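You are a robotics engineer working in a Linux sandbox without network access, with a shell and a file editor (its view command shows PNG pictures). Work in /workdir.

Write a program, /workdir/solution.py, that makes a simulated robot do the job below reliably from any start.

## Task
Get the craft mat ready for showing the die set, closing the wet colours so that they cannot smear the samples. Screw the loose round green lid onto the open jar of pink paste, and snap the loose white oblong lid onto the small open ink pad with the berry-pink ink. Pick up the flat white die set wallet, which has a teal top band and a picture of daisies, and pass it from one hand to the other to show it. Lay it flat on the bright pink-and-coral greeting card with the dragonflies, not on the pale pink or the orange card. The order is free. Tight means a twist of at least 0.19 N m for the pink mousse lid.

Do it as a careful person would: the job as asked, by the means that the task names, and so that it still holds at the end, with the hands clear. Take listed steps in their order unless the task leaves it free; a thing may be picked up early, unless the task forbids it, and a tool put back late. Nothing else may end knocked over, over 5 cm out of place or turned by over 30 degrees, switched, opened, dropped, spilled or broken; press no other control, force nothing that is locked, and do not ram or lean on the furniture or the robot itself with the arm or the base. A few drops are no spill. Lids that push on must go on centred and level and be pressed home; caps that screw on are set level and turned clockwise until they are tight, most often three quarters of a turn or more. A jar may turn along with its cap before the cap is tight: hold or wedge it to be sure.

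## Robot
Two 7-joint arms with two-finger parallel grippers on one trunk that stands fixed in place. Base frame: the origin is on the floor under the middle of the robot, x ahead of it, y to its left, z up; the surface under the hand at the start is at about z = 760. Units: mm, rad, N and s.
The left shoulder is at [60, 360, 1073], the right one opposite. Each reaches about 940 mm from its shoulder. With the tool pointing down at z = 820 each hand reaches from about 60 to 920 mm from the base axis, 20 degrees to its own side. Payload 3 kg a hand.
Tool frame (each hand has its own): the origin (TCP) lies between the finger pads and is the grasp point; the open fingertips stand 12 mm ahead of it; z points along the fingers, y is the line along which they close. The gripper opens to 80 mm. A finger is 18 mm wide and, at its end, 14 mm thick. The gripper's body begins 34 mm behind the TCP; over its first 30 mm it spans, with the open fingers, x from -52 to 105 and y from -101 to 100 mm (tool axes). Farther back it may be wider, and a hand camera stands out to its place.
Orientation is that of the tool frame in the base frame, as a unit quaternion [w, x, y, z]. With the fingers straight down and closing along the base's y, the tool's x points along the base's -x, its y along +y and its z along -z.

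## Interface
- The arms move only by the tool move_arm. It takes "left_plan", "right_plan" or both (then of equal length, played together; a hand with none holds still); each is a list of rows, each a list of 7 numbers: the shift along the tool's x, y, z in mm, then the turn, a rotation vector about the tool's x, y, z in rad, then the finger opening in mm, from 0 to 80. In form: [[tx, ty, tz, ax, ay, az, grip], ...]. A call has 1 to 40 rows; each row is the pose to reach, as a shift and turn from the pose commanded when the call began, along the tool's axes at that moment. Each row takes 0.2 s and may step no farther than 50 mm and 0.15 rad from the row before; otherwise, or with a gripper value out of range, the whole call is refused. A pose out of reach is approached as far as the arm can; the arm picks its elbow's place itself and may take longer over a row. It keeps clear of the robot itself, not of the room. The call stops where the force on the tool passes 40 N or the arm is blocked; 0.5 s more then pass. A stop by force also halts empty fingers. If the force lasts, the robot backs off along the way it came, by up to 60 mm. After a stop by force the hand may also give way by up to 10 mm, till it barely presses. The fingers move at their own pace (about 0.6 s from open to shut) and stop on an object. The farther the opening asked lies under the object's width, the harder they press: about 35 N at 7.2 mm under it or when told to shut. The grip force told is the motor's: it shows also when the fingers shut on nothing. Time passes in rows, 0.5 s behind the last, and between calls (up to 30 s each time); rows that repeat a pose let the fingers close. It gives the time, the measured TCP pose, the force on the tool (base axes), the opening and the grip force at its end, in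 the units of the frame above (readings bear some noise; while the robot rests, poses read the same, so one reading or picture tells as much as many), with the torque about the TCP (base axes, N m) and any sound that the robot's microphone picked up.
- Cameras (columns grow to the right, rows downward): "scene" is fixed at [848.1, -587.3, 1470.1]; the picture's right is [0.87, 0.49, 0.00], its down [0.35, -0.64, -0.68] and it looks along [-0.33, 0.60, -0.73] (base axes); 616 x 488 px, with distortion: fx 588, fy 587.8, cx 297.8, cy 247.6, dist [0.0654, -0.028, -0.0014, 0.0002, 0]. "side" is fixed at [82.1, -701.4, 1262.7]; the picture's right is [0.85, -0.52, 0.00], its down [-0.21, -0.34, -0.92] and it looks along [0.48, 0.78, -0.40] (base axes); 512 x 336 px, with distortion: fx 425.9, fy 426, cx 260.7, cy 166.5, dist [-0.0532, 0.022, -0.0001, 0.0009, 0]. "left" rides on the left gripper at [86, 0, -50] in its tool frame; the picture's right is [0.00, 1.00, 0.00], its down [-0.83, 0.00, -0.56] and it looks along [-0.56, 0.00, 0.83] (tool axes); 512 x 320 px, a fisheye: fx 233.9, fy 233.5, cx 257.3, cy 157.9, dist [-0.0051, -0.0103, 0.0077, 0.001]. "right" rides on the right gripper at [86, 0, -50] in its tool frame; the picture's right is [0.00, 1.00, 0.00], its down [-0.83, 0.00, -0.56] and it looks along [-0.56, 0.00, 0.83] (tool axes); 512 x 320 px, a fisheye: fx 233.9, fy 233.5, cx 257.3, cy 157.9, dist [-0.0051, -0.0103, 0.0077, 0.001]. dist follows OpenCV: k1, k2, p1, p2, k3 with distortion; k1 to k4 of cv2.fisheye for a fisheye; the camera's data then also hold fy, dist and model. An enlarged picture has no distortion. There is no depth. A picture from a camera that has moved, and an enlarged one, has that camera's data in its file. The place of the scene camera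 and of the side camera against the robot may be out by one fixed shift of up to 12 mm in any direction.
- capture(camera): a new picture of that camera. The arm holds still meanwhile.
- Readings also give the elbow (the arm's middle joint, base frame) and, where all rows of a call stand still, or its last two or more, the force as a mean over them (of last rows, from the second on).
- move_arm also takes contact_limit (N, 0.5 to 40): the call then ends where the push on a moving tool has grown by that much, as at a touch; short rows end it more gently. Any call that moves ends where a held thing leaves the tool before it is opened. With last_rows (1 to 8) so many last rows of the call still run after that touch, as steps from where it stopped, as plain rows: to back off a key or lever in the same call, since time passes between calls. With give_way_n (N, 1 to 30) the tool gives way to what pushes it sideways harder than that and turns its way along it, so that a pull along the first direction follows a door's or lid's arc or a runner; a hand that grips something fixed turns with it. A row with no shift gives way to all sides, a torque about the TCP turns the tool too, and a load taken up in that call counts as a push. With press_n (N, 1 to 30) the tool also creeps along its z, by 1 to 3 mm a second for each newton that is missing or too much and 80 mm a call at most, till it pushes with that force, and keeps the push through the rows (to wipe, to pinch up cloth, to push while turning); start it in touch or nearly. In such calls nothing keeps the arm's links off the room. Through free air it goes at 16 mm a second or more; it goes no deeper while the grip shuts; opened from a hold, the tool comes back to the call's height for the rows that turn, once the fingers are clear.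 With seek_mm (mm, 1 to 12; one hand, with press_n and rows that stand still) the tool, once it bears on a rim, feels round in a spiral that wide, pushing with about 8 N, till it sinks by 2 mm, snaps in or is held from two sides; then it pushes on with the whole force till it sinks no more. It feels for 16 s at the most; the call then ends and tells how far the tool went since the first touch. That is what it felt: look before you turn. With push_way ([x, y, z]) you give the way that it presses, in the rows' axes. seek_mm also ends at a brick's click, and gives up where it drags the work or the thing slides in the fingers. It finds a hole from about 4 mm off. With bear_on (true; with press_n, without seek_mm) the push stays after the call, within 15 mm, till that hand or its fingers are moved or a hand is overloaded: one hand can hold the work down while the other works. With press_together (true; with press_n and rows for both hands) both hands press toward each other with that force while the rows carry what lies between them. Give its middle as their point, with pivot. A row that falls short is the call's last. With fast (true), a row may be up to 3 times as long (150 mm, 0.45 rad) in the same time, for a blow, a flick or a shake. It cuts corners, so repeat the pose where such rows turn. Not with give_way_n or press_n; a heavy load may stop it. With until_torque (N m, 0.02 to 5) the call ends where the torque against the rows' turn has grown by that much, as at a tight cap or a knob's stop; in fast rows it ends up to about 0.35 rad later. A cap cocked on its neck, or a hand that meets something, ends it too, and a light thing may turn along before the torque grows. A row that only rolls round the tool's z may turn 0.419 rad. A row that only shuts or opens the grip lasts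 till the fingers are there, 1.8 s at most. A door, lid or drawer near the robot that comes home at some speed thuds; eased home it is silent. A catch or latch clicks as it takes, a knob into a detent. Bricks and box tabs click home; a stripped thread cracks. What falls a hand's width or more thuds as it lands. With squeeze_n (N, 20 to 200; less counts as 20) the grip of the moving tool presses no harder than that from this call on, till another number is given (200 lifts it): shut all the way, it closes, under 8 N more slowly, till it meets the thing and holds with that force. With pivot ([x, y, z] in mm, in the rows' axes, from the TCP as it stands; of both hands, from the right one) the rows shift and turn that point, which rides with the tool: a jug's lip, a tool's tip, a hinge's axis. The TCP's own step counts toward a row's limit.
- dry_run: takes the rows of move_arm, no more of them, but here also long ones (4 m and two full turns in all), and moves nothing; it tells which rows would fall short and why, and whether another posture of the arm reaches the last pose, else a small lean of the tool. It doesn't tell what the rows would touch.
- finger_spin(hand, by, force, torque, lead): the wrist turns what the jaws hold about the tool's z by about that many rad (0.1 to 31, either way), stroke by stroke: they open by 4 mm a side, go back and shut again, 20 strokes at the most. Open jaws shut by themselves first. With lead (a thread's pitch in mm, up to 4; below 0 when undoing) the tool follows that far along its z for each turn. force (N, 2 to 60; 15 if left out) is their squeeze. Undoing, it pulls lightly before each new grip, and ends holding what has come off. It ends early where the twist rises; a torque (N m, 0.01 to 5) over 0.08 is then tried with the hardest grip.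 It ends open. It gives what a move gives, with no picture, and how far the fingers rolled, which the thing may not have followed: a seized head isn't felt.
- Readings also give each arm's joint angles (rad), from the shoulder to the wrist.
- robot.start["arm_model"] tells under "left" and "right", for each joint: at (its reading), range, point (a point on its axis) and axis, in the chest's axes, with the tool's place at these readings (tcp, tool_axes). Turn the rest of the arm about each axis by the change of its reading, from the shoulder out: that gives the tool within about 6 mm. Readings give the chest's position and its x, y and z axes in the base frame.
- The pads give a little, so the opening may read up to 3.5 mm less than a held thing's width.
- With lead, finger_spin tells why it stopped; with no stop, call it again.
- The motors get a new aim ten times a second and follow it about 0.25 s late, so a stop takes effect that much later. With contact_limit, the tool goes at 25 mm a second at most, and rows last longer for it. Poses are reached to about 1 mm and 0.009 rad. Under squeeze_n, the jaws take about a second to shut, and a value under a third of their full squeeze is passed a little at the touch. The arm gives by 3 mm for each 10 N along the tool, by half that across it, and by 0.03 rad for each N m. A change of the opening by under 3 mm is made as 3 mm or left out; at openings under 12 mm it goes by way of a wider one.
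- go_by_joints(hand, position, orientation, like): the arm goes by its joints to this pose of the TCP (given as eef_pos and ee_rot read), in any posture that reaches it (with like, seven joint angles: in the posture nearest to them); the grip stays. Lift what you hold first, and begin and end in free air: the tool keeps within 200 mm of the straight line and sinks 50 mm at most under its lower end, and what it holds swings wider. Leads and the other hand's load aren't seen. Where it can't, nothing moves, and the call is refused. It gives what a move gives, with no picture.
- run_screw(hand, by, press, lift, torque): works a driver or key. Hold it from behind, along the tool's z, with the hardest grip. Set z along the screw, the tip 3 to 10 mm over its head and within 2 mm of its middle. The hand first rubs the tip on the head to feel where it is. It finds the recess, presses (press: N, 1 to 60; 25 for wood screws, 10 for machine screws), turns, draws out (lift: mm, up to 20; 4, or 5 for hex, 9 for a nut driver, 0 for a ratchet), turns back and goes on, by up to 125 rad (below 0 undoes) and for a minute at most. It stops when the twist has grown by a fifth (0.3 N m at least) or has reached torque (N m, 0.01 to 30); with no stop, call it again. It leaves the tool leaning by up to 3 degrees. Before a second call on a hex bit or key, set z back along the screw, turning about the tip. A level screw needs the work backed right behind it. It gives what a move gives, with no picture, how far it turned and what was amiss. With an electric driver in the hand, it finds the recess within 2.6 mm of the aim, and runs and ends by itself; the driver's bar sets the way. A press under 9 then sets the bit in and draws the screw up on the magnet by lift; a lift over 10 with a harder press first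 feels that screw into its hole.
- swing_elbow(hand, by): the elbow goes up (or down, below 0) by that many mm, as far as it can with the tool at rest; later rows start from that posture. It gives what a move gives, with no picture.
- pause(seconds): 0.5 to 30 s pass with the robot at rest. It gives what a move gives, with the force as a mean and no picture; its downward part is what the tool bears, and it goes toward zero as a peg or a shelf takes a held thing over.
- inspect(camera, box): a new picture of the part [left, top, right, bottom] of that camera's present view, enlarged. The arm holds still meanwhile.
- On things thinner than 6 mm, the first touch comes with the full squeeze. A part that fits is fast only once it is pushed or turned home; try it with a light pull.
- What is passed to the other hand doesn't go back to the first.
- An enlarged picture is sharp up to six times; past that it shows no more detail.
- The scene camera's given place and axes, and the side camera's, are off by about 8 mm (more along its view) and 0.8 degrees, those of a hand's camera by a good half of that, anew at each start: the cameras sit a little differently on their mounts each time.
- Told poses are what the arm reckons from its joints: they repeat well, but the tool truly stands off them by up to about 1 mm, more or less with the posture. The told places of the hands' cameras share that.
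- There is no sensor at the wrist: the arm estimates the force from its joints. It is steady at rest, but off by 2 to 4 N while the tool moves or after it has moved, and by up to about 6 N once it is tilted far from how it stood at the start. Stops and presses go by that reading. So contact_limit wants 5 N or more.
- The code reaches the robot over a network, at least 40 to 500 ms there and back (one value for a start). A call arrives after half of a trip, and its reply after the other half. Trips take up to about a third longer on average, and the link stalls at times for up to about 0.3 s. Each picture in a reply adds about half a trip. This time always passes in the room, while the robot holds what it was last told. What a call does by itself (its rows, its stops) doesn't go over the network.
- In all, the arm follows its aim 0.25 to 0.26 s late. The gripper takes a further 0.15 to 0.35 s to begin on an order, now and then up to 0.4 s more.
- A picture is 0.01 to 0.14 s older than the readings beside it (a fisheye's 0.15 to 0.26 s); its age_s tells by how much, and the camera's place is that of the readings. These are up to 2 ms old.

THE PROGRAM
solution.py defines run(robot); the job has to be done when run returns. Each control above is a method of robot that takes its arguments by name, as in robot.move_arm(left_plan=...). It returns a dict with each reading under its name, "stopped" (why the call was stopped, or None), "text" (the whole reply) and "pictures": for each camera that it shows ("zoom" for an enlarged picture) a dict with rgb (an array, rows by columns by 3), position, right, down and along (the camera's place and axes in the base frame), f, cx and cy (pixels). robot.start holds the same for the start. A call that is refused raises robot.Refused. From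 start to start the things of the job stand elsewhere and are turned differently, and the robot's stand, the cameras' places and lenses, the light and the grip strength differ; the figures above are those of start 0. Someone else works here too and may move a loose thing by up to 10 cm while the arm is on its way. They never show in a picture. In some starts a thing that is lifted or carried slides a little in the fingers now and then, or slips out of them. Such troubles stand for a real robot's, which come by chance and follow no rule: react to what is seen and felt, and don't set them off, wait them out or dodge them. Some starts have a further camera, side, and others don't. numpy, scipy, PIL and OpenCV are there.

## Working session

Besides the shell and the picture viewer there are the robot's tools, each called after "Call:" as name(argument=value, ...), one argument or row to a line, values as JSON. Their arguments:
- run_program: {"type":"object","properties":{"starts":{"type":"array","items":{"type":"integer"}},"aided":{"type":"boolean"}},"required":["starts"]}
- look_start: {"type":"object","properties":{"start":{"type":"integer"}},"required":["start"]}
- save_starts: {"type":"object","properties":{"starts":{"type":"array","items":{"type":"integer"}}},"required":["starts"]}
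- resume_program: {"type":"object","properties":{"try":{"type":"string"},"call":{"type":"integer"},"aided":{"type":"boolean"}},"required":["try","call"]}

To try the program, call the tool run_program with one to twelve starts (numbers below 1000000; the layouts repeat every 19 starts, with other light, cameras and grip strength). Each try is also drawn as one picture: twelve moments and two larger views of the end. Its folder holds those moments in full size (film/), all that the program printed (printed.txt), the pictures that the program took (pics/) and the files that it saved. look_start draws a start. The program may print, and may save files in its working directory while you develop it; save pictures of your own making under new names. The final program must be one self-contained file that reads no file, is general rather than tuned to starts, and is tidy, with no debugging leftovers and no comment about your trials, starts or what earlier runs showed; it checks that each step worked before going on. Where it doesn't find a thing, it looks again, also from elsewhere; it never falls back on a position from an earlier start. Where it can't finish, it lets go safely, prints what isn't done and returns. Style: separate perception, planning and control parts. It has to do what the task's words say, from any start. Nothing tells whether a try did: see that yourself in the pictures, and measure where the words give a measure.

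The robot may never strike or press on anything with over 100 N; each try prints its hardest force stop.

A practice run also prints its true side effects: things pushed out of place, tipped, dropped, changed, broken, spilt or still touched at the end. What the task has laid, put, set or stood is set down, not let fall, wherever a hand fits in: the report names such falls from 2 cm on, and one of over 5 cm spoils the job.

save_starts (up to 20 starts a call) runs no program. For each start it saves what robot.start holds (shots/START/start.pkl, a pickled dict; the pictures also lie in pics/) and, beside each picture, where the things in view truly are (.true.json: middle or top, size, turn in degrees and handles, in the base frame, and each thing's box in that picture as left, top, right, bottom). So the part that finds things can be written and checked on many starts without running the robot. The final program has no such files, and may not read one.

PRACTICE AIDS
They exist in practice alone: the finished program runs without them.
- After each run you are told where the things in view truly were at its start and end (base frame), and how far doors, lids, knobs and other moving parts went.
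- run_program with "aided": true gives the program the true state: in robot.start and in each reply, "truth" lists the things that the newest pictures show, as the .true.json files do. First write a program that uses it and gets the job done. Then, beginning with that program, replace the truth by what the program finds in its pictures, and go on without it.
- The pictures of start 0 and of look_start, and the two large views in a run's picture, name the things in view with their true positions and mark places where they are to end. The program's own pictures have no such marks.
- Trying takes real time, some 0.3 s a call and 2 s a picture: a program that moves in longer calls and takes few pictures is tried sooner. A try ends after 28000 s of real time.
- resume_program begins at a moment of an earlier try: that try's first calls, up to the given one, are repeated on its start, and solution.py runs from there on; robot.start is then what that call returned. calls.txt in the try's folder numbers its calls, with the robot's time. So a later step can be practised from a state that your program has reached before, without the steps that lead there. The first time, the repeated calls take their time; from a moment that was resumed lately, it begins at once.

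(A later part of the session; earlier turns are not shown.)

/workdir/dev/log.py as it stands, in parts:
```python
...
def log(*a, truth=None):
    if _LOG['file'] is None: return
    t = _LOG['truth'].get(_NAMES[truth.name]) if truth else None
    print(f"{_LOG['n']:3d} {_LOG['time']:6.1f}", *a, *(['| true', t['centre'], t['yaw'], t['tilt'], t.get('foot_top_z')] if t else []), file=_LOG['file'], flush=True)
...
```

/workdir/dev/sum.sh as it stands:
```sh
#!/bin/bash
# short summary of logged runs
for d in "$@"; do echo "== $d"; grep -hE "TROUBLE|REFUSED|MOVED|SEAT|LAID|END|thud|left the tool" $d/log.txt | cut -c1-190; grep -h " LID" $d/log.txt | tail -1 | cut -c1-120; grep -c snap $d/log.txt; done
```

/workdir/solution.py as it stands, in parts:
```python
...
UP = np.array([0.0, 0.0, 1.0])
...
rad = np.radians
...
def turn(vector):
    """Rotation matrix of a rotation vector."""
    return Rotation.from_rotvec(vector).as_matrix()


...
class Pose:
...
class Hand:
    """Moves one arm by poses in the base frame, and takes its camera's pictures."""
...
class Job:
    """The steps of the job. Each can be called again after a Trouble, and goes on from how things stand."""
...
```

Call:
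run_program(
  starts=[129,121,122,123,124,125,126,127],
)

```text
start 129: the program ran to its end; ended at 393 s after 225 calls; force stops 0; side effects: none; picture: runs/023_start129/film.png
truly, at the start (base frame, mm): pink mousse jar middle [889.0, -105.0, 784.0], turned 56.0 degrees; pink dye ink pad middle [639.0, -57.0, 773.0], turned -66.0 degrees; die set wallet middle [463.0, 230.0, 848.0], turned -90.0 degrees; dragonfly greeting card middle [747.0, 199.0, 769.0], turned -85.0 degrees; die wallet cover middle [463.0, 230.0, 850.0], turned to -0.0 degrees (shut 0.0, open 178.0); wooden card rack middle [490.0, 230.0, 803.0], turned -90.0 degrees; yellow blending tool middle [610.0, -205.0, 796.0], turned -90.0 degrees; pink dye pad lid middle [500.0, -70.0, 766.0], turned -90.0 degrees; wooden stamp middle [585.0, -305.0, 772.0], turned -82.0 degrees; pink blending tool middle [680.0, -205.0, 796.0], turned -90.0 degrees; coral dye pad lid middle [656.0, -94.0, 778.0], turned -66.0 degrees; coral dye ink pad middle [656.0, -94.0, 773.0], turned -66.0 degrees; wooden stamp middle [650.0, -290.0, 772.0], turned -96.0 degrees; pink mousse lid middle [500.0, 50.0, 767.0], turned -90.0 degrees; white blending tool middle [750.0, -202.0, 796.0], turned -90.0 degrees; yellow pigment pad lid middle [769.0, -68.0, 815.0], turned -119.0 degrees
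truly, at the end (base frame, mm): pink mousse jar middle [888.0, -106.0, 784.0], turned 12.0 degrees; pink dye ink pad middle [639.0, -57.0, 773.0], turned -66.0 degrees; die set wallet middle [748.0, 193.0, 775.0], turned -86.0 degrees; dragonfly greeting card middle [746.0, 199.0, 770.0], turned -84.0 degrees; wooden card rack middle [490.0, 230.0, 803.0], turned -90.0 degrees; wooden stamp middle [585.0, -305.0, 772.0], turned -82.0 degrees; blue cleaning cloth middle [408.0, -642.0, 761.0], its own corners [[301.0, -545.0, 761.0], [309.0, -743.0, 761.0], [508.0, -735.0, 761.0], [500.0, -538.0, 761.0]], 100% lying open; cream card panel middle [645.0, -435.0, 760.0], turned -87.0 degrees; wooden stamp middle [650.0, -290.0, 772.0], turned -96.0 degrees; yellow blending tool middle [610.0, -205.0, 796.0], turned -90.0 degrees; white card blank front middle [635.0, -610.0, 764.0], turned to 2.4 degrees (shut 0.0, open 178.0); leaf folder flap middle [707.0, 389.0, 769.0], turned to -0.0 degrees (shut 0.0, open 178.0); white card blank middle [635.0, -610.0, 760.0], turned -92.0 degrees; leaf embossing folder middle [707.0, 389.0, 767.0], turned -59.0 degrees; peach card blank front middle [660.0, 615.0, 764.0], turned to 2.4 degrees (shut 0.0, open 178.0); peach card blank middle [660.0, 615.0, 760.0], turned -92.0 degrees
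truly, parts that move: die wallet cover turns from 0 (shut) to 178 (open) degrees: -0 at the start, -0 to -0 on the way, -0 at the end; leaf folder flap turns from 0 (shut) to 178 (open) degrees: -0 at the start, -0 to -0 on the way, -0 at the end; flower folder flap turns from 0 (shut) to 178 (open) degrees: -0 at the start, -0 to -0 on the way, -0 at the end; dragonfly greeting card front turns from 0 (shut) to 178 (open) degrees: -0 at the start, -0 to -0 on the way, -0 at the end; orange card flap turns from 0 (shut) to 178 (open) degrees: -0 at the start, -0 to -0 on the way, -0 at the end; white card blank front turns from 0 (shut) to 178 (open) degrees: 2.4 at the start, 2.4 to 2.4 on the way, 2.4 at the end; pale pink greeting card front turns from 0 (shut) to 178 (open) degrees: -0 at the start, -0 to -0 on the way, -0 at the end; peach card blank front turns from 0 (shut) to 178 (open) degrees: 2.4 at the start, 2.4 to 2.4 on the way, 2.4 at the end

start 121: the program ran to its end; ended at 375 s after 228 calls; force stops 0; side effects: none; picture: runs/023_start121/film.png
truly, at the start (base frame, mm): pink mousse jar middle [832.0, -172.0, 784.0], turned -16.0 degrees; pink dye ink pad middle [589.0, -107.0, 773.0], turned -66.0 degrees; die set wallet middle [412.0, 180.0, 848.0], turned -90.0 degrees; dragonfly greeting card middle [696.0, 149.0, 769.0], turned -85.0 degrees; yellow blending tool middle [560.0, -255.0, 796.0], turned -90.0 degrees; pink blending tool middle [630.0, -255.0, 796.0], turned -90.0 degrees; coral dye pad lid middle [606.0, -144.0, 778.0], turned -66.0 degrees; coral dye ink pad middle [606.0, -144.0, 773.0], turned -66.0 degrees; yellow pigment pad lid middle [719.0, -118.0, 815.0], turned -119.0 degrees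; yellow pigment ink pad middle [719.0, -118.0, 809.0], turned -119.0 degrees; white blending tool middle [700.0, -252.0, 796.0], turned -90.0 degrees; red pigment pad lid middle [720.0, -116.0, 797.0], turned -114.0 degrees; red pigment ink pad middle [720.0, -116.0, 791.0], turned -114.0 degrees; wooden stamp middle [600.0, -340.0, 772.0], turned -96.0 degrees; green pigment pad lid middle [718.0, -113.0, 779.0], turned -112.0 degrees; pink dye pad lid middle [450.0, -120.0, 766.0], turned -90.0 degrees
truly, at the end (base frame, mm): pink mousse jar middle [833.0, -171.0, 784.0], turned -58.0 degrees; pink dye ink pad middle [589.0, -106.0, 773.0], turned -66.0 degrees; die set wallet middle [696.0, 143.0, 775.0], turned -86.0 degrees; dragonfly greeting card middle [696.0, 149.0, 770.0], turned -84.0 degrees; wooden stamp middle [535.0, -355.0, 772.0], turned -82.0 degrees; yellow blending tool middle [560.0, -255.0, 796.0], turned -90.0 degrees; wooden stamp middle [600.0, -340.0, 772.0], turned -96.0 degrees; cream card panel middle [595.0, -485.0, 760.0], turned -87.0 degrees; wooden card rack middle [440.0, 180.0, 803.0], turned -90.0 degrees; pink blending tool middle [630.0, -255.0, 796.0], turned -90.0 degrees; peach card blank front middle [610.0, 565.0, 764.0], turned to 2.4 degrees (shut 0.0, open 178.0); peach card blank middle [610.0, 565.0, 760.0], turned -92.0 degrees; leaf folder flap middle [657.0, 339.0, 769.0], turned to -0.0 degrees (shut 0.0, open 178.0); leaf embossing folder middle [657.0, 339.0, 767.0], turned -59.0 degrees; blue cleaning cloth middle [358.0, -692.0, 761.0], its own corners [[251.0, -595.0, 761.0], [259.0, -793.0, 761.0], [458.0, -785.0, 761.0], [450.0, -588.0, 761.0]], 100% lying open; white card blank front middle [585.0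, -660.0, 764.0], turned to 2.4 degrees (shut 0.0, open 178.0)
truly, parts that move: dragonfly greeting card front turns from 0 (shut) to 178 (open) degrees: -0 at the start, -0 to -0 on the way, -0 at the end; flower folder flap turns from 0 (shut) to 178 (open) degrees: -0 at the start, -0 to -0 on the way, -0 at the end; die wallet cover turns from 0 (shut) to 178 (open) degrees: -0 at the start, -0 to -0 on the way, -0 at the end; leaf folder flap turns from 0 (shut) to 178 (open) degrees: -0 at the start, -0 to -0 on the way, -0 at the end; orange card flap turns from 0 (shut) to 178 (open) degrees: -0 at the start, -0 to -0 on the way, -0 at the end; white card blank front turns from 0 (shut) to 178 (open) degrees: 2.4 at the start, 2.4 to 2.4 on the way, 2.4 at the end; pale pink greeting card front turns from 0 (shut) to 178 (open) degrees: -0 at the start, -0 to -0 on the way, -0 at the end; peach card blank front turns from 0 (shut) to 178 (open) degrees: 2.4 at the start, 2.4 to 2.4 on the way, 2.4 at the end

start 122: the program ran to its end; ended at 409 s after 228 calls; force stops 0; side effects: none; picture: runs/023_start122/film.png
truly, at the start (base frame, mm): pink mousse jar middle [853.0, -82.0, 784.0], turned -99.0 degrees; pink dye ink pad middle [589.0, -107.0, 773.0], turned -66.0 degrees; die set wallet middle [412.0, 180.0, 848.0], turned -90.0 degrees; dragonfly greeting card middle [696.0, 149.0, 769.0], turned -85.0 degrees; yellow blending tool middle [560.0, -255.0, 796.0], turned -90.0 degrees; pink blending tool middle [630.0, -255.0, 796.0], turned -90.0 degrees; wooden stamp middle [535.0, -355.0, 772.0], turned -82.0 degrees; wooden stamp middle [600.0, -340.0, 772.0], turned -96.0 degrees; white blending tool middle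 [700.0, -252.0, 796.0], turned -90.0 degrees; coral dye pad lid middle [606.0, -144.0, 778.0], turned -66.0 degrees; die wallet cover middle [412.0, 180.0, 850.0], turned to -0.0 degrees (shut 0.0, open 178.0); coral dye ink pad middle [606.0, -144.0, 773.0], turned -66.0 degrees; dragonfly greeting card front middle [696.0, 149.0, 771.0], turned to -0.0 degrees (shut 0.0, open 178.0); flower folder flap middle [689.0, 304.0, 774.0], turned to -0.0 degrees (shut 0.0, open 178.0); punch lever middle [749.0, -340.0, 807.0], turned to -0.0 degrees (shut 0.0, open 15.0); flower embossing folder middle [689.0, 304.0, 772.0], turned -68.0 degrees
truly, at the end (base frame, mm): pink mousse jar middle [852.0, -82.0, 784.0], turned -141.0 degrees; pink dye ink pad middle [589.0, -106.0, 773.0], turned -66.0 degrees; die set wallet middle [695.0, 142.0, 775.0], turned -86.0 degrees; dragonfly greeting card middle [696.0, 149.0, 770.0], turned -84.0 degrees; wooden stamp middle [535.0, -355.0, 772.0], turned -82.0 degrees; yellow blending tool middle [560.0, -255.0, 796.0], turned -90.0 degrees; wooden stamp middle [600.0, -340.0, 772.0], turned -96.0 degrees; cream card panel middle [595.0, -485.0, 760.0], turned -87.0 degrees; wooden card rack middle [440.0, 180.0, 803.0], turned -90.0 degrees; pink blending tool middle [630.0, -255.0, 796.0], turned -90.0 degrees; peach card blank front middle [610.0, 565.0, 764.0], turned to 2.4 degrees (shut 0.0, open 178.0); peach card blank middle [610.0, 565.0, 760.0], turned -92.0 degrees; leaf folder flap middle [657.0, 339.0, 769.0], turned to -0.0 degrees (shut 0.0, open 178.0); leaf embossing folder middle [657.0, 339.0, 767.0], turned -59.0 degrees; blue cleaning cloth middle [358.0, -692.0, 761.0], its own corners [[251.0, -595.0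, 761.0], [259.0, -793.0, 761.0], [458.0, -785.0, 761.0], [450.0, -588.0, 761.0]], 100% lying open; flower folder flap middle [689.0, 305.0, 774.0], turned to -0.0 degrees (shut 0.0, open 178.0)
truly, parts that move: die wallet cover turns from 0 (shut) to 178 (open) degrees: -0 at the start, -0 to -0 on the way, -0 at the end; dragonfly greeting card front turns from 0 (shut) to 178 (open) degrees: -0 at the start, -0 to -0 on the way, -0 at the end; flower folder flap turns from 0 (shut) to 178 (open) degrees: -0 at the start, -0 to -0 on the way, -0 at the end; punch lever turns from 0 (shut) to 15 (open) degrees: -0 at the start, -0 to -0 on the way, -0 at the end; leaf folder flap turns from 0 (shut) to 178 (open) degrees: -0 at the start, -0 to -0 on the way, -0 at the end; orange card flap turns from 0 (shut) to 178 (open) degrees: -0 at the start, -0 to -0 on the way, -0 at the end; white card blank front turns from 0 (shut) to 178 (open) degrees: 2.4 at the start, 2.4 to 2.4 on the way, 2.4 at the end; pale pink greeting card front turns from 0 (shut) to 178 (open) degrees: -0 at the start, -0 to -0 on the way, -0 at the end

start 123: the program ran to its end; ended at 367 s after 215 calls; force stops 0; side effects: none; picture: runs/023_start123/film.png
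truly, at the start (base frame, mm): pink mousse jar middle [836.0, -92.0, 784.0], turned 30.0 degrees; pink dye ink pad middle [589.0, -107.0, 773.0], turned -66.0 degrees; die set wallet middle [412.0, 180.0, 848.0], turned -90.0 degrees; dragonfly greeting card middle [696.0, 149.0, 769.0], turned -85.0 degrees; die wallet cover middle [412.0, 180.0, 850.0], turned to -0.0 degrees (shut 0.0, open 178.0); wooden card rack middle [440.0, 180.0, 803.0], turned -90.0 degrees; dragonfly greeting card front middle [696.0, 149.0, 771.0], turned to -0.0 degrees (shut 0.0, open 178.0); flower folder flap middle [689.0, 304.0, 774.0], turned to -0.0 degrees (shut 0.0, open 178.0); flower embossing folder middle [689.0, 304.0, 772.0], turned -68.0 degrees; leaf folder flap middle [657.0, 339.0, 769.0], turned to -0.0 degrees (shut 0.0, open 178.0); leaf embossing folder middle [657.0, 339.0, 767.0], turned -59.0 degrees; glass craft mat middle [695.0, 97.0, 763.0], turned -90.0 degrees; orange card flap middle [635.0, 25.0, 768.0], turned to -0.0 degrees (shut 0.0, open 178.0); yellow blending tool middle [560.0, -255.0, 796.0], turned -90.0 degrees; pink blending tool middle [630.0, -255.0, 796.0], turned -90.0 degrees; flower folder sleeve middle [719.0, 316.0, 773.0], turned -68.0 degrees
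truly, at the end (base frame, mm): pink mousse jar middle [835.0, -91.0, 784.0], turned 3.0 degrees; pink dye ink pad middle [590.0, -107.0, 773.0], turned -66.0 degrees; die set wallet middle [697.0, 144.0, 775.0], turned -86.0 degrees; wooden stamp middle [535.0, -355.0, 772.0], turned -82.0 degrees; yellow blending tool middle [560.0, -255.0, 796.0], turned -90.0 degrees; wooden stamp middle [600.0, -340.0, 772.0], turned -96.0 degrees; wooden card rack middle [440.0, 180.0, 803.0], turned -90.0 degrees; cream card panel middle [595.0, -485.0, 760.0], turned -87.0 degrees; pink blending tool middle [630.0, -255.0, 796.0], turned -90.0 degrees; peach card blank front middle [610.0, 565.0, 764.0], turned to 2.4 degrees (shut 0.0, open 178.0); peach card blank middle [610.0, 565.0, 760.0], turned -92.0 degrees; leaf folder flap middle [657.0, 339.0, 769.0], turned to -0.0 degrees (shut 0.0, open 178.0); leaf embossing folder middle [657.0, 339.0, 767.0], turned -59.0 degrees; blue cleaning cloth middle [358.0, -692.0, 761.0], its own corners [[251.0, -595.0, 761.0], [259.0, -793.0, 761.0], [458.0, -785.0, 761.0], [450.0, -588.0, 761.0]], 100% lying open; flower folder flap middle [689.0, 304.0, 774.0], turned to -0.0 degrees (shut 0.0, open 178.0); white card blank front middle [585.0, -660.0, 764.0], turned to 2.4 degrees (shut 0.0, open 178.0)
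truly, parts that move: die wallet cover turns from 0 (shut) to 178 (open) degrees: -0 at the start, -0 to -0 on the way, -0 at the end; dragonfly greeting card front turns from 0 (shut) to 178 (open) degrees: -0 at the start, -0 to -0 on the way, -0 at the end; flower folder flap turns from 0 (shut) to 178 (open) degrees: -0 at the start, -0 to -0 on the way, -0 at the end; leaf folder flap turns from 0 (shut) to 178 (open) degrees: -0 at the start, -0 to -0 on the way, -0 at the end; orange card flap turns from 0 (shut) to 178 (open) degrees: -0 at the start, -0 to -0 on the way, -0 at the end; white card blank front turns from 0 (shut) to 178 (open) degrees: 2.4 at the start, 2.4 to 2.4 on the way, 2.4 at the end; pale pink greeting card front turns from 0 (shut) to 178 (open) degrees: -0 at the start, -0 to -0 on the way, -0 at the end; peach card blank front turns from 0 (shut) to 178 (open) degrees: 2.4 at the start, 2.4 to 2.4 on the way, 2.4 at the end

start 124: the program ran to its end; ended at 384 s after 226 calls; force stops 0; side effects: none; picture: runs/023_start124/film.png
truly, at the start (base frame, mm): pink mousse jar middle [787.0, -90.0, 784.0], turned 29.0 degrees; pink dye ink pad middle [539.0, -107.0, 773.0], turned -66.0 degrees; die set wallet middle [362.0, 180.0, 848.0], turned -90.0 degrees; dragonfly greeting card middle [646.0, 149.0, 769.0], turned -85.0 degrees; punch lever middle [699.0, -340.0, 807.0], turned to -0.0 degrees (shut 0.0, open 15.0); flower folder flap middle [639.0, 304.0, 774.0], turned to -0.0 degrees (shut 0.0, open 178.0); white blending tool middle [650.0, -252.0, 796.0], turned -90.0 degrees; pink blending tool middle [580.0, -255.0, 796.0], turned -90.0 degrees; flower embossing folder middle [639.0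, 304.0, 772.0], turned -68.0 degrees; leaf folder flap middle [607.0, 339.0, 769.0], turned to -0.0 degrees (shut 0.0, open 178.0); leaf embossing folder middle [607.0, 339.0, 767.0], turned -59.0 degrees; flower folder sleeve middle [669.0, 316.0, 773.0], turned -68.0 degrees; yellow blending tool middle [510.0, -255.0, 796.0], turned -90.0 degrees; leaf folder sleeve middle [634.0, 355.0, 768.0], turned -59.0 degrees; wooden stamp middle [550.0, -340.0, 772.0], turned -96.0 degrees; flower punch middle [700.0, -340.0, 778.0], turned -90.0 degrees
truly, at the end (base frame, mm): pink mousse jar middle [788.0, -90.0, 784.0], turned -12.0 degrees; pink dye ink pad middle [539.0, -106.0, 773.0], turned -66.0 degrees; die set wallet middle [645.0, 143.0, 775.0], turned -85.0 degrees; dragonfly greeting card middle [646.0, 149.0, 770.0], turned -84.0 degrees; wooden stamp middle [485.0, -355.0, 772.0], turned -82.0 degrees; wooden stamp middle [550.0, -340.0, 772.0], turned -96.0 degrees; yellow blending tool middle [510.0, -255.0, 796.0], turned -90.0 degrees; cream card panel middle [545.0, -485.0, 760.0], turned -87.0 degrees; wooden card rack middle [390.0, 180.0, 803.0], turned -90.0 degrees; pink blending tool middle [580.0, -255.0, 796.0], turned -90.0 degrees; leaf folder flap middle [607.0, 339.0, 769.0], turned to -0.0 degrees (shut 0.0, open 178.0); peach card blank front middle [560.0, 565.0, 764.0], turned to 2.4 degrees (shut 0.0, open 178.0); leaf embossing folder middle [607.0, 339.0, 767.0], turned -59.0 degrees; peach card blank middle [560.0, 565.0, 760.0], turned -92.0 degrees; leaf folder sleeve middle [634.0, 355.0, 768.0], turned -59.0 degrees; flower folder flap middle [639.0, 304.0, 774.0], turned to -0.0 degrees (shut 0.0, open 178.0)
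truly, parts that move: punch lever turns from 0 (shut) to 15 (open) degrees: -0 at the start, -0 to -0 on the way, -0 at the end; flower folder flap turns from 0 (shut) to 178 (open) degrees: -0 at the start, -0 to -0 on the way, -0 at the end; leaf folder flap turns from 0 (shut) to 178 (open) degrees: -0 at the start, -0 to -0 on the way, -0 at the end; dragonfly greeting card front turns from 0 (shut) to 178 (open) degrees: -0 at the start, -0 to -0 on the way, -0 at the end; die wallet cover turns from 0 (shut) to 178 (open) degrees: -0 at the start, -0 to -0 on the way, -0 at the end; white card blank front turns from 0 (shut) to 178 (open) degrees: 2.4 at the start, 2.4 to 2.4 on the way, 2.4 at the end; pale pink greeting card front turns from 0 (shut) to 178 (open) degrees: -0 at the start, -0 to -0 on the way, -0 at the end; orange card flap turns from 0 (shut) to 178 (open) degrees: -0 at the start, -0 to -0 on the way, -0 at the end

start 125: the program ran to its end; ended at 426 s after 229 calls; force stops 0; side effects: none; picture: runs/023_start125/film.png
truly, at the start (base frame, mm): pink mousse jar middle [822.0, -119.0, 784.0], turned 173.0 degrees; pink dye ink pad middle [589.0, -57.0, 773.0], turned -66.0 degrees; die set wallet middle [413.0, 230.0, 848.0], turned -90.0 degrees; dragonfly greeting card middle [697.0, 199.0, 769.0], turned -85.0 degrees; yellow blending tool middle [560.0, -205.0, 796.0], turned -90.0 degrees; pink blending tool middle [630.0, -205.0, 796.0], turned -90.0 degrees; wooden stamp middle [600.0, -290.0, 772.0], turned -96.0 degrees; wooden stamp middle [535.0, -305.0, 772.0], turned -82.0 degrees; white blending tool middle [700.0, -202.0, 796.0], turned -90.0 degrees; die wallet cover middle [413.0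, 230.0, 850.0], turned to -0.0 degrees (shut 0.0, open 178.0); punch lever middle [749.0, -290.0, 807.0], turned to -0.0 degrees (shut 0.0, open 15.0); coral dye pad lid middle [606.0, -94.0, 778.0], turned -66.0 degrees; dragonfly greeting card front middle [697.0, 199.0, 771.0], turned to -0.0 degrees (shut 0.0, open 178.0); wooden card rack middle [440.0, 230.0, 803.0], turned -90.0 degrees; coral dye ink pad middle [606.0, -94.0, 773.0], turned -66.0 degrees; flower punch middle [750.0, -290.0, 778.0], turned -90.0 degrees
truly, at the end (base frame, mm): pink mousse jar middle [823.0, -119.0, 784.0], turned 130.0 degrees; pink dye ink pad middle [590.0, -56.0, 773.0], turned -66.0 degrees; die set wallet middle [699.0, 193.0, 775.0], turned -87.0 degrees; dragonfly greeting card middle [696.0, 199.0, 770.0], turned -84.0 degrees; wooden card rack middle [440.0, 230.0, 803.0], turned -90.0 degrees; wooden stamp middle [535.0, -305.0, 772.0], turned -82.0 degrees; cream card panel middle [595.0, -435.0, 760.0], turned -87.0 degrees; wooden stamp middle [600.0, -290.0, 772.0], turned -96.0 degrees; blue cleaning cloth middle [358.0, -642.0, 761.0], its own corners [[251.0, -545.0, 761.0], [259.0, -743.0, 761.0], [458.0, -735.0, 761.0], [450.0, -538.0, 761.0]], 100% lying open; yellow blending tool middle [560.0, -205.0, 796.0], turned -90.0 degrees; leaf folder flap middle [657.0, 389.0, 769.0], turned to -0.0 degrees (shut 0.0, open 178.0); leaf embossing folder middle [657.0, 389.0, 767.0], turned -59.0 degrees; white card blank front middle [585.0, -610.0, 764.0], turned to 2.4 degrees (shut 0.0, open 178.0); white card blank middle [585.0, -610.0, 760.0], turned -92.0 degrees; flower folder flap middle [689.0, 354.0, 774.0], turned to -0.0 degrees (shut 0.0, open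 178.0); peach card blank front middle [610.0, 615.0, 764.0], turned to 2.4 degrees (shut 0.0, open 178.0)
truly, parts that move: die wallet cover turns from 0 (shut) to 178 (open) degrees: -0 at the start, -0.1 to -0 on the way, -0 at the end; punch lever turns from 0 (shut) to 15 (open) degrees: -0 at the start, -0 to -0 on the way, -0 at the end; dragonfly greeting card front turns from 0 (shut) to 178 (open) degrees: -0 at the start, -0 to -0 on the way, -0 at the end; flower folder flap turns from 0 (shut) to 178 (open) degrees: -0 at the start, -0 to -0 on the way, -0 at the end; leaf folder flap turns from 0 (shut) to 178 (open) degrees: -0 at the start, -0 to -0 on the way, -0 at the end; orange card flap turns from 0 (shut) to 178 (open) degrees: -0 at the start, -0 to -0 on the way, -0 at the end; white card blank front turns from 0 (shut) to 178 (open) degrees: 2.4 at the start, 2.4 to 2.4 on the way, 2.4 at the end; pale pink greeting card front turns from 0 (shut) to 178 (open) degrees: -0 at the start, -0 to -0 on the way, -0 at the end

start 126: the program ran to its end; ended at 436 s after 221 calls; force stops 0; side effects: none; picture: runs/023_start126/film.png
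truly, at the start (base frame, mm): pink mousse jar middle [794.0, -164.0, 784.0], turned 14.0 degrees; pink dye ink pad middle [539.0, -107.0, 773.0], turned -66.0 degrees; die set wallet middle [362.0, 180.0, 848.0], turned -90.0 degrees; dragonfly greeting card middle [646.0, 149.0, 769.0], turned -85.0 degrees; punch lever middle [699.0, -340.0, 807.0], turned to -0.0 degrees (shut 0.0, open 15.0); pink blending tool middle [580.0, -255.0, 796.0], turned -90.0 degrees; white blending tool middle [650.0, -252.0, 796.0], turned -90.0 degrees; flower folder flap middle [639.0, 304.0, 774.0], turned to -0.0 degrees (shut 0.0, open 178.0); yellow blending tool middle [510.0, -255.0, 796.0], turned -90.0 degrees; flower embossing folder middle [639.0, 304.0, 772.0], turned -68.0 degrees; wooden stamp middle [550.0, -340.0, 772.0], turned -96.0 degrees; leaf folder flap middle [607.0, 339.0, 769.0], turned to -0.0 degrees (shut 0.0, open 178.0); leaf embossing folder middle [607.0, 339.0, 767.0], turned -59.0 degrees; flower folder sleeve middle [669.0, 316.0, 773.0], turned -68.0 degrees; leaf folder sleeve middle [634.0, 355.0, 768.0], turned -59.0 degrees; flower punch middle [700.0, -340.0, 778.0], turned -90.0 degrees
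truly, at the end (base frame, mm): pink mousse jar middle [795.0, -164.0, 784.0], turned -29.0 degrees; pink dye ink pad middle [539.0, -106.0, 773.0], turned -66.0 degrees; die set wallet middle [646.0, 143.0, 775.0], turned -86.0 degrees; dragonfly greeting card middle [646.0, 149.0, 770.0], turned -85.0 degrees; wooden stamp middle [485.0, -355.0, 772.0], turned -82.0 degrees; wooden stamp middle [550.0, -340.0, 772.0], turned -96.0 degrees; yellow blending tool middle [510.0, -255.0, 796.0], turned -90.0 degrees; cream card panel middle [545.0, -485.0, 760.0], turned -87.0 degrees; wooden card rack middle [390.0, 180.0, 803.0], turned -90.0 degrees; pink blending tool middle [580.0, -255.0, 796.0], turned -90.0 degrees; leaf folder flap middle [607.0, 339.0, 769.0], turned to -0.0 degrees (shut 0.0, open 178.0); peach card blank front middle [560.0, 565.0, 764.0], turned to 2.4 degrees (shut 0.0, open 178.0); leaf embossing folder middle [607.0, 339.0, 767.0], turned -59.0 degrees; peach card blank middle [560.0, 565.0, 760.0], turned -92.0 degrees; leaf folder sleeve middle [634.0, 355.0, 768.0], turned -59.0 degrees; flower folder flap middle [639.0, 304.0, 774.0], turned to -0.0 degrees (shut 0.0, open 178.0)
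truly, parts that move: punch lever turns from 0 (shut) to 15 (open) degrees: -0 at the start, -0 to -0 on the way, -0 at the end; flower folder flap turns from 0 (shut) to 178 (open) degrees: -0 at the start, -0 to -0 on the way, -0 at the end; leaf folder flap turns from 0 (shut) to 178 (open) degrees: -0 at the start, -0 to -0 on the way, -0 at the end; dragonfly greeting card front turns from 0 (shut) to 178 (open) degrees: -0 at the start, -0 to -0 on the way, -0 at the end; die wallet cover turns from 0 (shut) to 178 (open) degrees: -0 at the start, -0 to -0 on the way, -0 at the end; white card blank front turns from 0 (shut) to 178 (open) degrees: 2.4 at the start, 2.4 to 2.4 on the way, 2.4 at the end; pale pink greeting card front turns from 0 (shut) to 178 (open) degrees: -0 at the start, -0 to -0 on the way, -0 at the end; orange card flap turns from 0 (shut) to 178 (open) degrees: -0 at the start, -0 to -0 on the way, -0 at the end

start 127: the program ran to its end; ended at 352 s after 207 calls; force stops 0; side effects: none; picture: runs/023_start127/film.png
truly, at the start (base frame, mm): pink mousse jar middle [782.0, -194.0, 784.0], turned -141.0 degrees; pink dye ink pad middle [539.0, -157.0, 773.0], turned -66.0 degrees; die set wallet middle [362.0, 130.0, 848.0], turned -90.0 degrees; dragonfly greeting card middle [646.0, 99.0, 769.0], turned -85.0 degrees; yellow blending tool middle [510.0, -305.0, 796.0], turned -90.0 degrees; coral dye pad lid middle [556.0, -194.0, 778.0], turned -66.0 degrees; pink blending tool middle [580.0, -305.0, 796.0], turned -90.0 degrees; coral dye ink pad middle [556.0, -194.0, 773.0], turned -66.0 degrees; flower folder flap middle [639.0, 254.0, 774.0], turned to -0.0 degrees (shut 0.0, open 178.0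); flower embossing folder middle [639.0, 254.0, 772.0], turned -68.0 degrees; pink dye pad lid middle [400.0, -170.0, 766.0], turned -90.0 degrees; flower folder sleeve middle [669.0, 266.0, 773.0], turned -68.0 degrees; dragonfly greeting card front middle [646.0, 99.0, 771.0], turned to -0.0 degrees (shut 0.0, open 178.0); leaf folder flap middle [607.0, 289.0, 769.0], turned to -0.0 degrees (shut 0.0, open 178.0); leaf embossing folder middle [607.0, 289.0, 767.0], turned -59.0 degrees; leaf folder sleeve middle [634.0, 305.0, 768.0], turned -59.0 degrees
truly, at the end (base frame, mm): pink mousse jar middle [783.0, -194.0, 784.0], turned -163.0 degrees; pink dye ink pad middle [539.0, -156.0, 773.0], turned -66.0 degrees; die set wallet middle [648.0, 93.0, 775.0], turned -85.0 degrees; dragonfly greeting card middle [646.0, 99.0, 770.0], turned -84.0 degrees; wooden stamp middle [485.0, -405.0, 772.0], turned -82.0 degrees; yellow blending tool middle [510.0, -305.0, 796.0], turned -90.0 degrees; wooden stamp middle [550.0, -390.0, 772.0], turned -96.0 degrees; pink blending tool middle [580.0, -305.0, 796.0], turned -90.0 degrees; peach card blank front middle [560.0, 515.0, 764.0], turned to 2.4 degrees (shut 0.0, open 178.0); peach card blank middle [560.0, 515.0, 760.0], turned -92.0 degrees; cream card panel middle [545.0, -535.0, 760.0], turned -87.0 degrees; leaf folder flap middle [607.0, 289.0, 769.0], turned to -0.0 degrees (shut 0.0, open 178.0); leaf embossing folder middle [607.0, 289.0, 767.0], turned -59.0 degrees; white blending tool middle [650.0, -302.0, 796.0], turned -90.0 degrees; coral dye pad lid middle [556.0, -194.0, 778.0], turned -66.0 degrees; punch lever middle [699.0, -390.0, 807.0], turned to -0.0 degrees (shut 0.0, open 15.0)
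truly, parts that move: flower folder flap turns from 0 (shut) to 178 (open) degrees: -0 at the start, -0 to -0 on the way, -0 at the end; dragonfly greeting card front turns from 0 (shut) to 178 (open) degrees: -0 at the start, -0 to -0 on the way, -0 at the end; leaf folder flap turns from 0 (shut) to 178 (open) degrees: -0 at the start, -0 to -0 on the way, -0 at the end; pale pink greeting card front turns from 0 (shut) to 178 (open) degrees: -0 at the start, -0 to -0 on the way, -0 at the end; die wallet cover turns from 0 (shut) to 178 (open) degrees: -0 at the start, -0 to -0 on the way, -0 at the end; punch lever turns from 0 (shut) to 15 (open) degrees: -0 at the start, -0 to -0 on the way, -0 at the end; orange card flap turns from 0 (shut) to 178 (open) degrees: -0 at the start, -0 to -0 on the way, -0 at the end; peach card blank front turns from 0 (shut) to 178 (open) degrees: 2.4 at the start, 2.4 to 2.4 on the way, 2.4 at the end
```

```bash
cd /workdir; dev/sum.sh runs/023_*; ls runs/023_start122 runs/023_start122/film | head -40
```

```text
== runs/023_start121
 50   77.7 SEAT white lid [-0.02  0.59  5.64] 0.24195023799306112
 76  109.1 SEAT green lid [-0.46  0.44  6.88] 0.20828167765639183
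227  371.5 LAID <[696.8 142.2 776.6] yaw 4.8 tilt 2.0> <[695.1 148.2 773.6] yaw 5.4 tilt 0.0>
228  374.5 END 333
186  296.4 LID [0.85 1.26 3.56] sunk 3.3 twist 0.22
1
== runs/023_start122
 50   86.4 SEAT white lid [-0.31  0.28  5.43] 0.4821691733948897
 75  121.7 SEAT green lid [-0.39 -0.26  6.57] 0.23283090881470447
227  405.5 LAID <[696.6 142.4 776.2] yaw 4.3 tilt 2.4> <[695.4 149.7 773.6] yaw 5.2 tilt 0.0>
228  408.9 END 339
187  323.4 LID [-0.78  0.6   3.59] sunk 3.0 twist 0.25
1
== runs/023_start123
 51   82.7 SEAT white lid [ 0.3  -0.79  5.23] 0.32969652447399517
 76  115.3 SEAT green lid [0.01 0.51 7.2 ] 0.23486021020901954
214  363.8 LAID <[697.1 144.8 778.1] yaw 4.5 tilt 2.0> <[695.6 149.9 773.8] yaw 5.4 tilt 0.0>
215  367.0 END 348
173  284.4 LID [-0.4   1.36  3.85] sunk 3.3 twist 0.2
1
== runs/023_start124
 49   81.4 SEAT white lid [ 0.23 -0.26  5.91] 0.1167104952515586
 73  112.4 SEAT green lid [ 1.  -0.4  7.4] 0.19268191896487336
225  381.0 LAID <[646.7 143.2 776. ] yaw 5.6 tilt 2.1> <[645.3 148.9 773.4] yaw 5.3 tilt 0.0>
226  384.1 END 334
185  303.7 LID [0.83 1.25 4.24] sunk 3.2 twist 0.32
1
== runs/023_start125
 51   91.4 SEAT white lid [0.23 0.51 4.98] 0.37951307642703486
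 76  127.7 SEAT green lid [ 1.11 -0.19  6.82] 0.2812798163327139
228  422.0 LAID <[701.1 192.8 776.3] yaw 3.7 tilt 1.5> <[695.8 199.  773.2] yaw 5.2 tilt 0.0>
229  425.4 END 353
188  335.7 LID [0.9  0.62 3.62] sunk 3.2 twist 0.19
1
== runs/023_start126
 49   94.1 SEAT white lid [0.15 0.3  5.11] 0.1541539259534817
 73  132.2 SEAT green lid [ 1.15 -0.51  7.03] 0.3703186462461004
220  432.4 LAID <[648.6 142.9 776.8] yaw 4.7 tilt 2.3> <[646.3 148.8 773.8] yaw 5.2 tilt 0.0>
221  435.9 END 381
179  344.1 LID [ 0.95 -0.39  3.97] sunk 3.1 twist 0.21
1
== runs/023_start127
 51   81.4 SEAT white lid [0.36 0.41 5.16] 0.15829116029671803
 75  113.4 SEAT green lid [-0.26  0.27  7.06] 0.18048500253163044
206  348.9 LAID <[649.4  94.1 776.1] yaw 6.0 tilt 2.5> <[646.6  98.3 773.5] yaw 5.4 tilt 0.0>
207  351.8 END 329
166  269.3 LID [2.02 0.11 3.78] sunk 3.3 twist 0.25
1
== runs/023_start129
 50   84.8 SEAT white lid [-0.54 -0.44  5.47] 0.08716767584083697
 74  117.5 SEAT green lid [1.65 0.91 6.31] 0.32178471038363987
224  389.0 LAID <[749.  191.9 777.3] yaw 4.3 tilt 1.7> <[746.4 197.7 773.8] yaw 5.2 tilt 0.0>
225  392.6 END 359
184  310.4 LID [-0.11 -0.14  3.05] sunk 3.3 twist 0.2
1
runs/023_start122:
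calls.txt
film
film.png
log.txt
pics
pics.pkl
printed.txt
solution.py

runs/023_start122/film:
00_0s.png
01_24s.png
02_56s.png
03_80s.png
04_100s.png
05_129s.png
06_153s.png
07_193s.png
08_227s.png
09_282s.png
10_333s.png
11_409s.png
```

View /workdir/runs/023_start122/film.png

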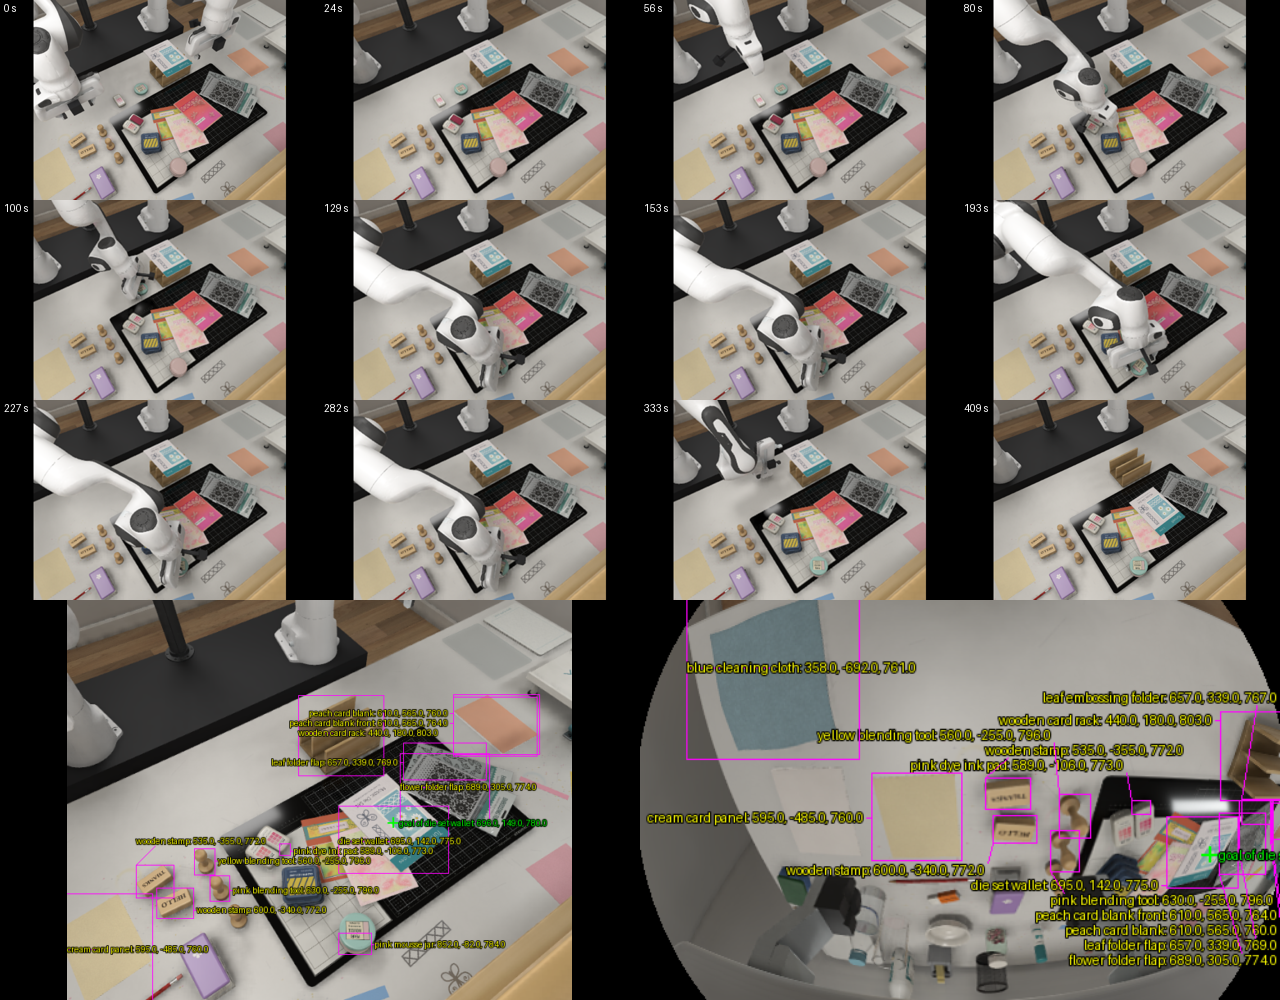

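```bash
cd /workdir && cat > dev/fault.py <<'EOF'


# ---- development: injected faults, chosen by the start number ----
import os
_START = int((os.getcwd().split('start') + ['0'])[1])
_F = FAULTS.get(_START, {})
ONLY = _F.get('only', ONLY)
_play, _survey = Hand.play, Job.survey
_COUNT = dict(n=0, done=False)
def _faulty_play(self, poses, openings=None, **options):
    drop = _F.get('drop')
    if drop and not _COUNT['done'] and self.load is globals()[drop[0]] and self.side == drop[1] and openings is None:
        _COUNT['n'] += 1
        if _COUNT['n'] == drop[2]:
            _COUNT['done'] = True
            _play(self, poses[:max(1, int(len(poses) * drop[3]))], None, **options)
            log('INJECT drop', self.tcp)
            _play(self, [self.aim] * 3, 80); _play(self, [self.aim] * 3, 0)
            self.reply['stopped'] = 'lost it'
            return False
    return _play(self, poses, openings, **options)
Hand.play = _faulty_play
def _faulty_survey(self):
    _survey(self)
    if self.surveys == 1:
        for name, (dx, dy, dyaw) in _F.get('shift', {}).items():
            t = globals()[name]; p = self.places[t]
            self.places[t] = Pose(p.p + [dx, dy, 0], turn(rad(dyaw) * UP) @ p.R)
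            log('INJECT shift', name, self.places[t])
Job.survey = _faulty_survey
EOF
cat > dev/faults1.py <<'EOF'
FAULTS = {
 201: dict(only='ink', drop=('PAD_LID', 'right', 3, 0.7)),
 202: dict(only='ink', drop=('PAD_LID', 'right', 4, 1.0)),
 203: dict(only='ink', drop=('PAD_LID', 'right', 5, 1.0)),
 204: dict(only='jar', drop=('JAR_LID', 'right', 3, 0.45)),
 205: dict(only='jar', drop=('JAR_LID', 'right', 3, 0.8)),
 206: dict(only='jar', drop=('JAR_LID', 'right', 4, 1.0)),
 207: dict(only='jar', drop=('JAR_LID', 'right', 5, 1.0)),
 208: dict(only='wallet', drop=('WALLET', 'right', 1, 1.0)),
 209: dict(only='wallet', drop=('WALLET', 'right', 2, 1.0)),
 210: dict(only='wallet', drop=('WALLET', 'left', 1, 0.1)),
 211: dict(only='wallet', drop=('WALLET', 'left', 1, 0.6)),
 212: dict(only='wallet', drop=('WALLET', 'left', 1, 1.0)),
}
EOF
cat src/*.py dev/log.py dev/faults1.py dev/fault.py > solution.py && python3 -B -c "import solution"; sed -i 's/TROUBLE|REFUSED/INJECT|TROUBLE|REFUSED/' dev/sum.sh
```

```text
(no output)
```

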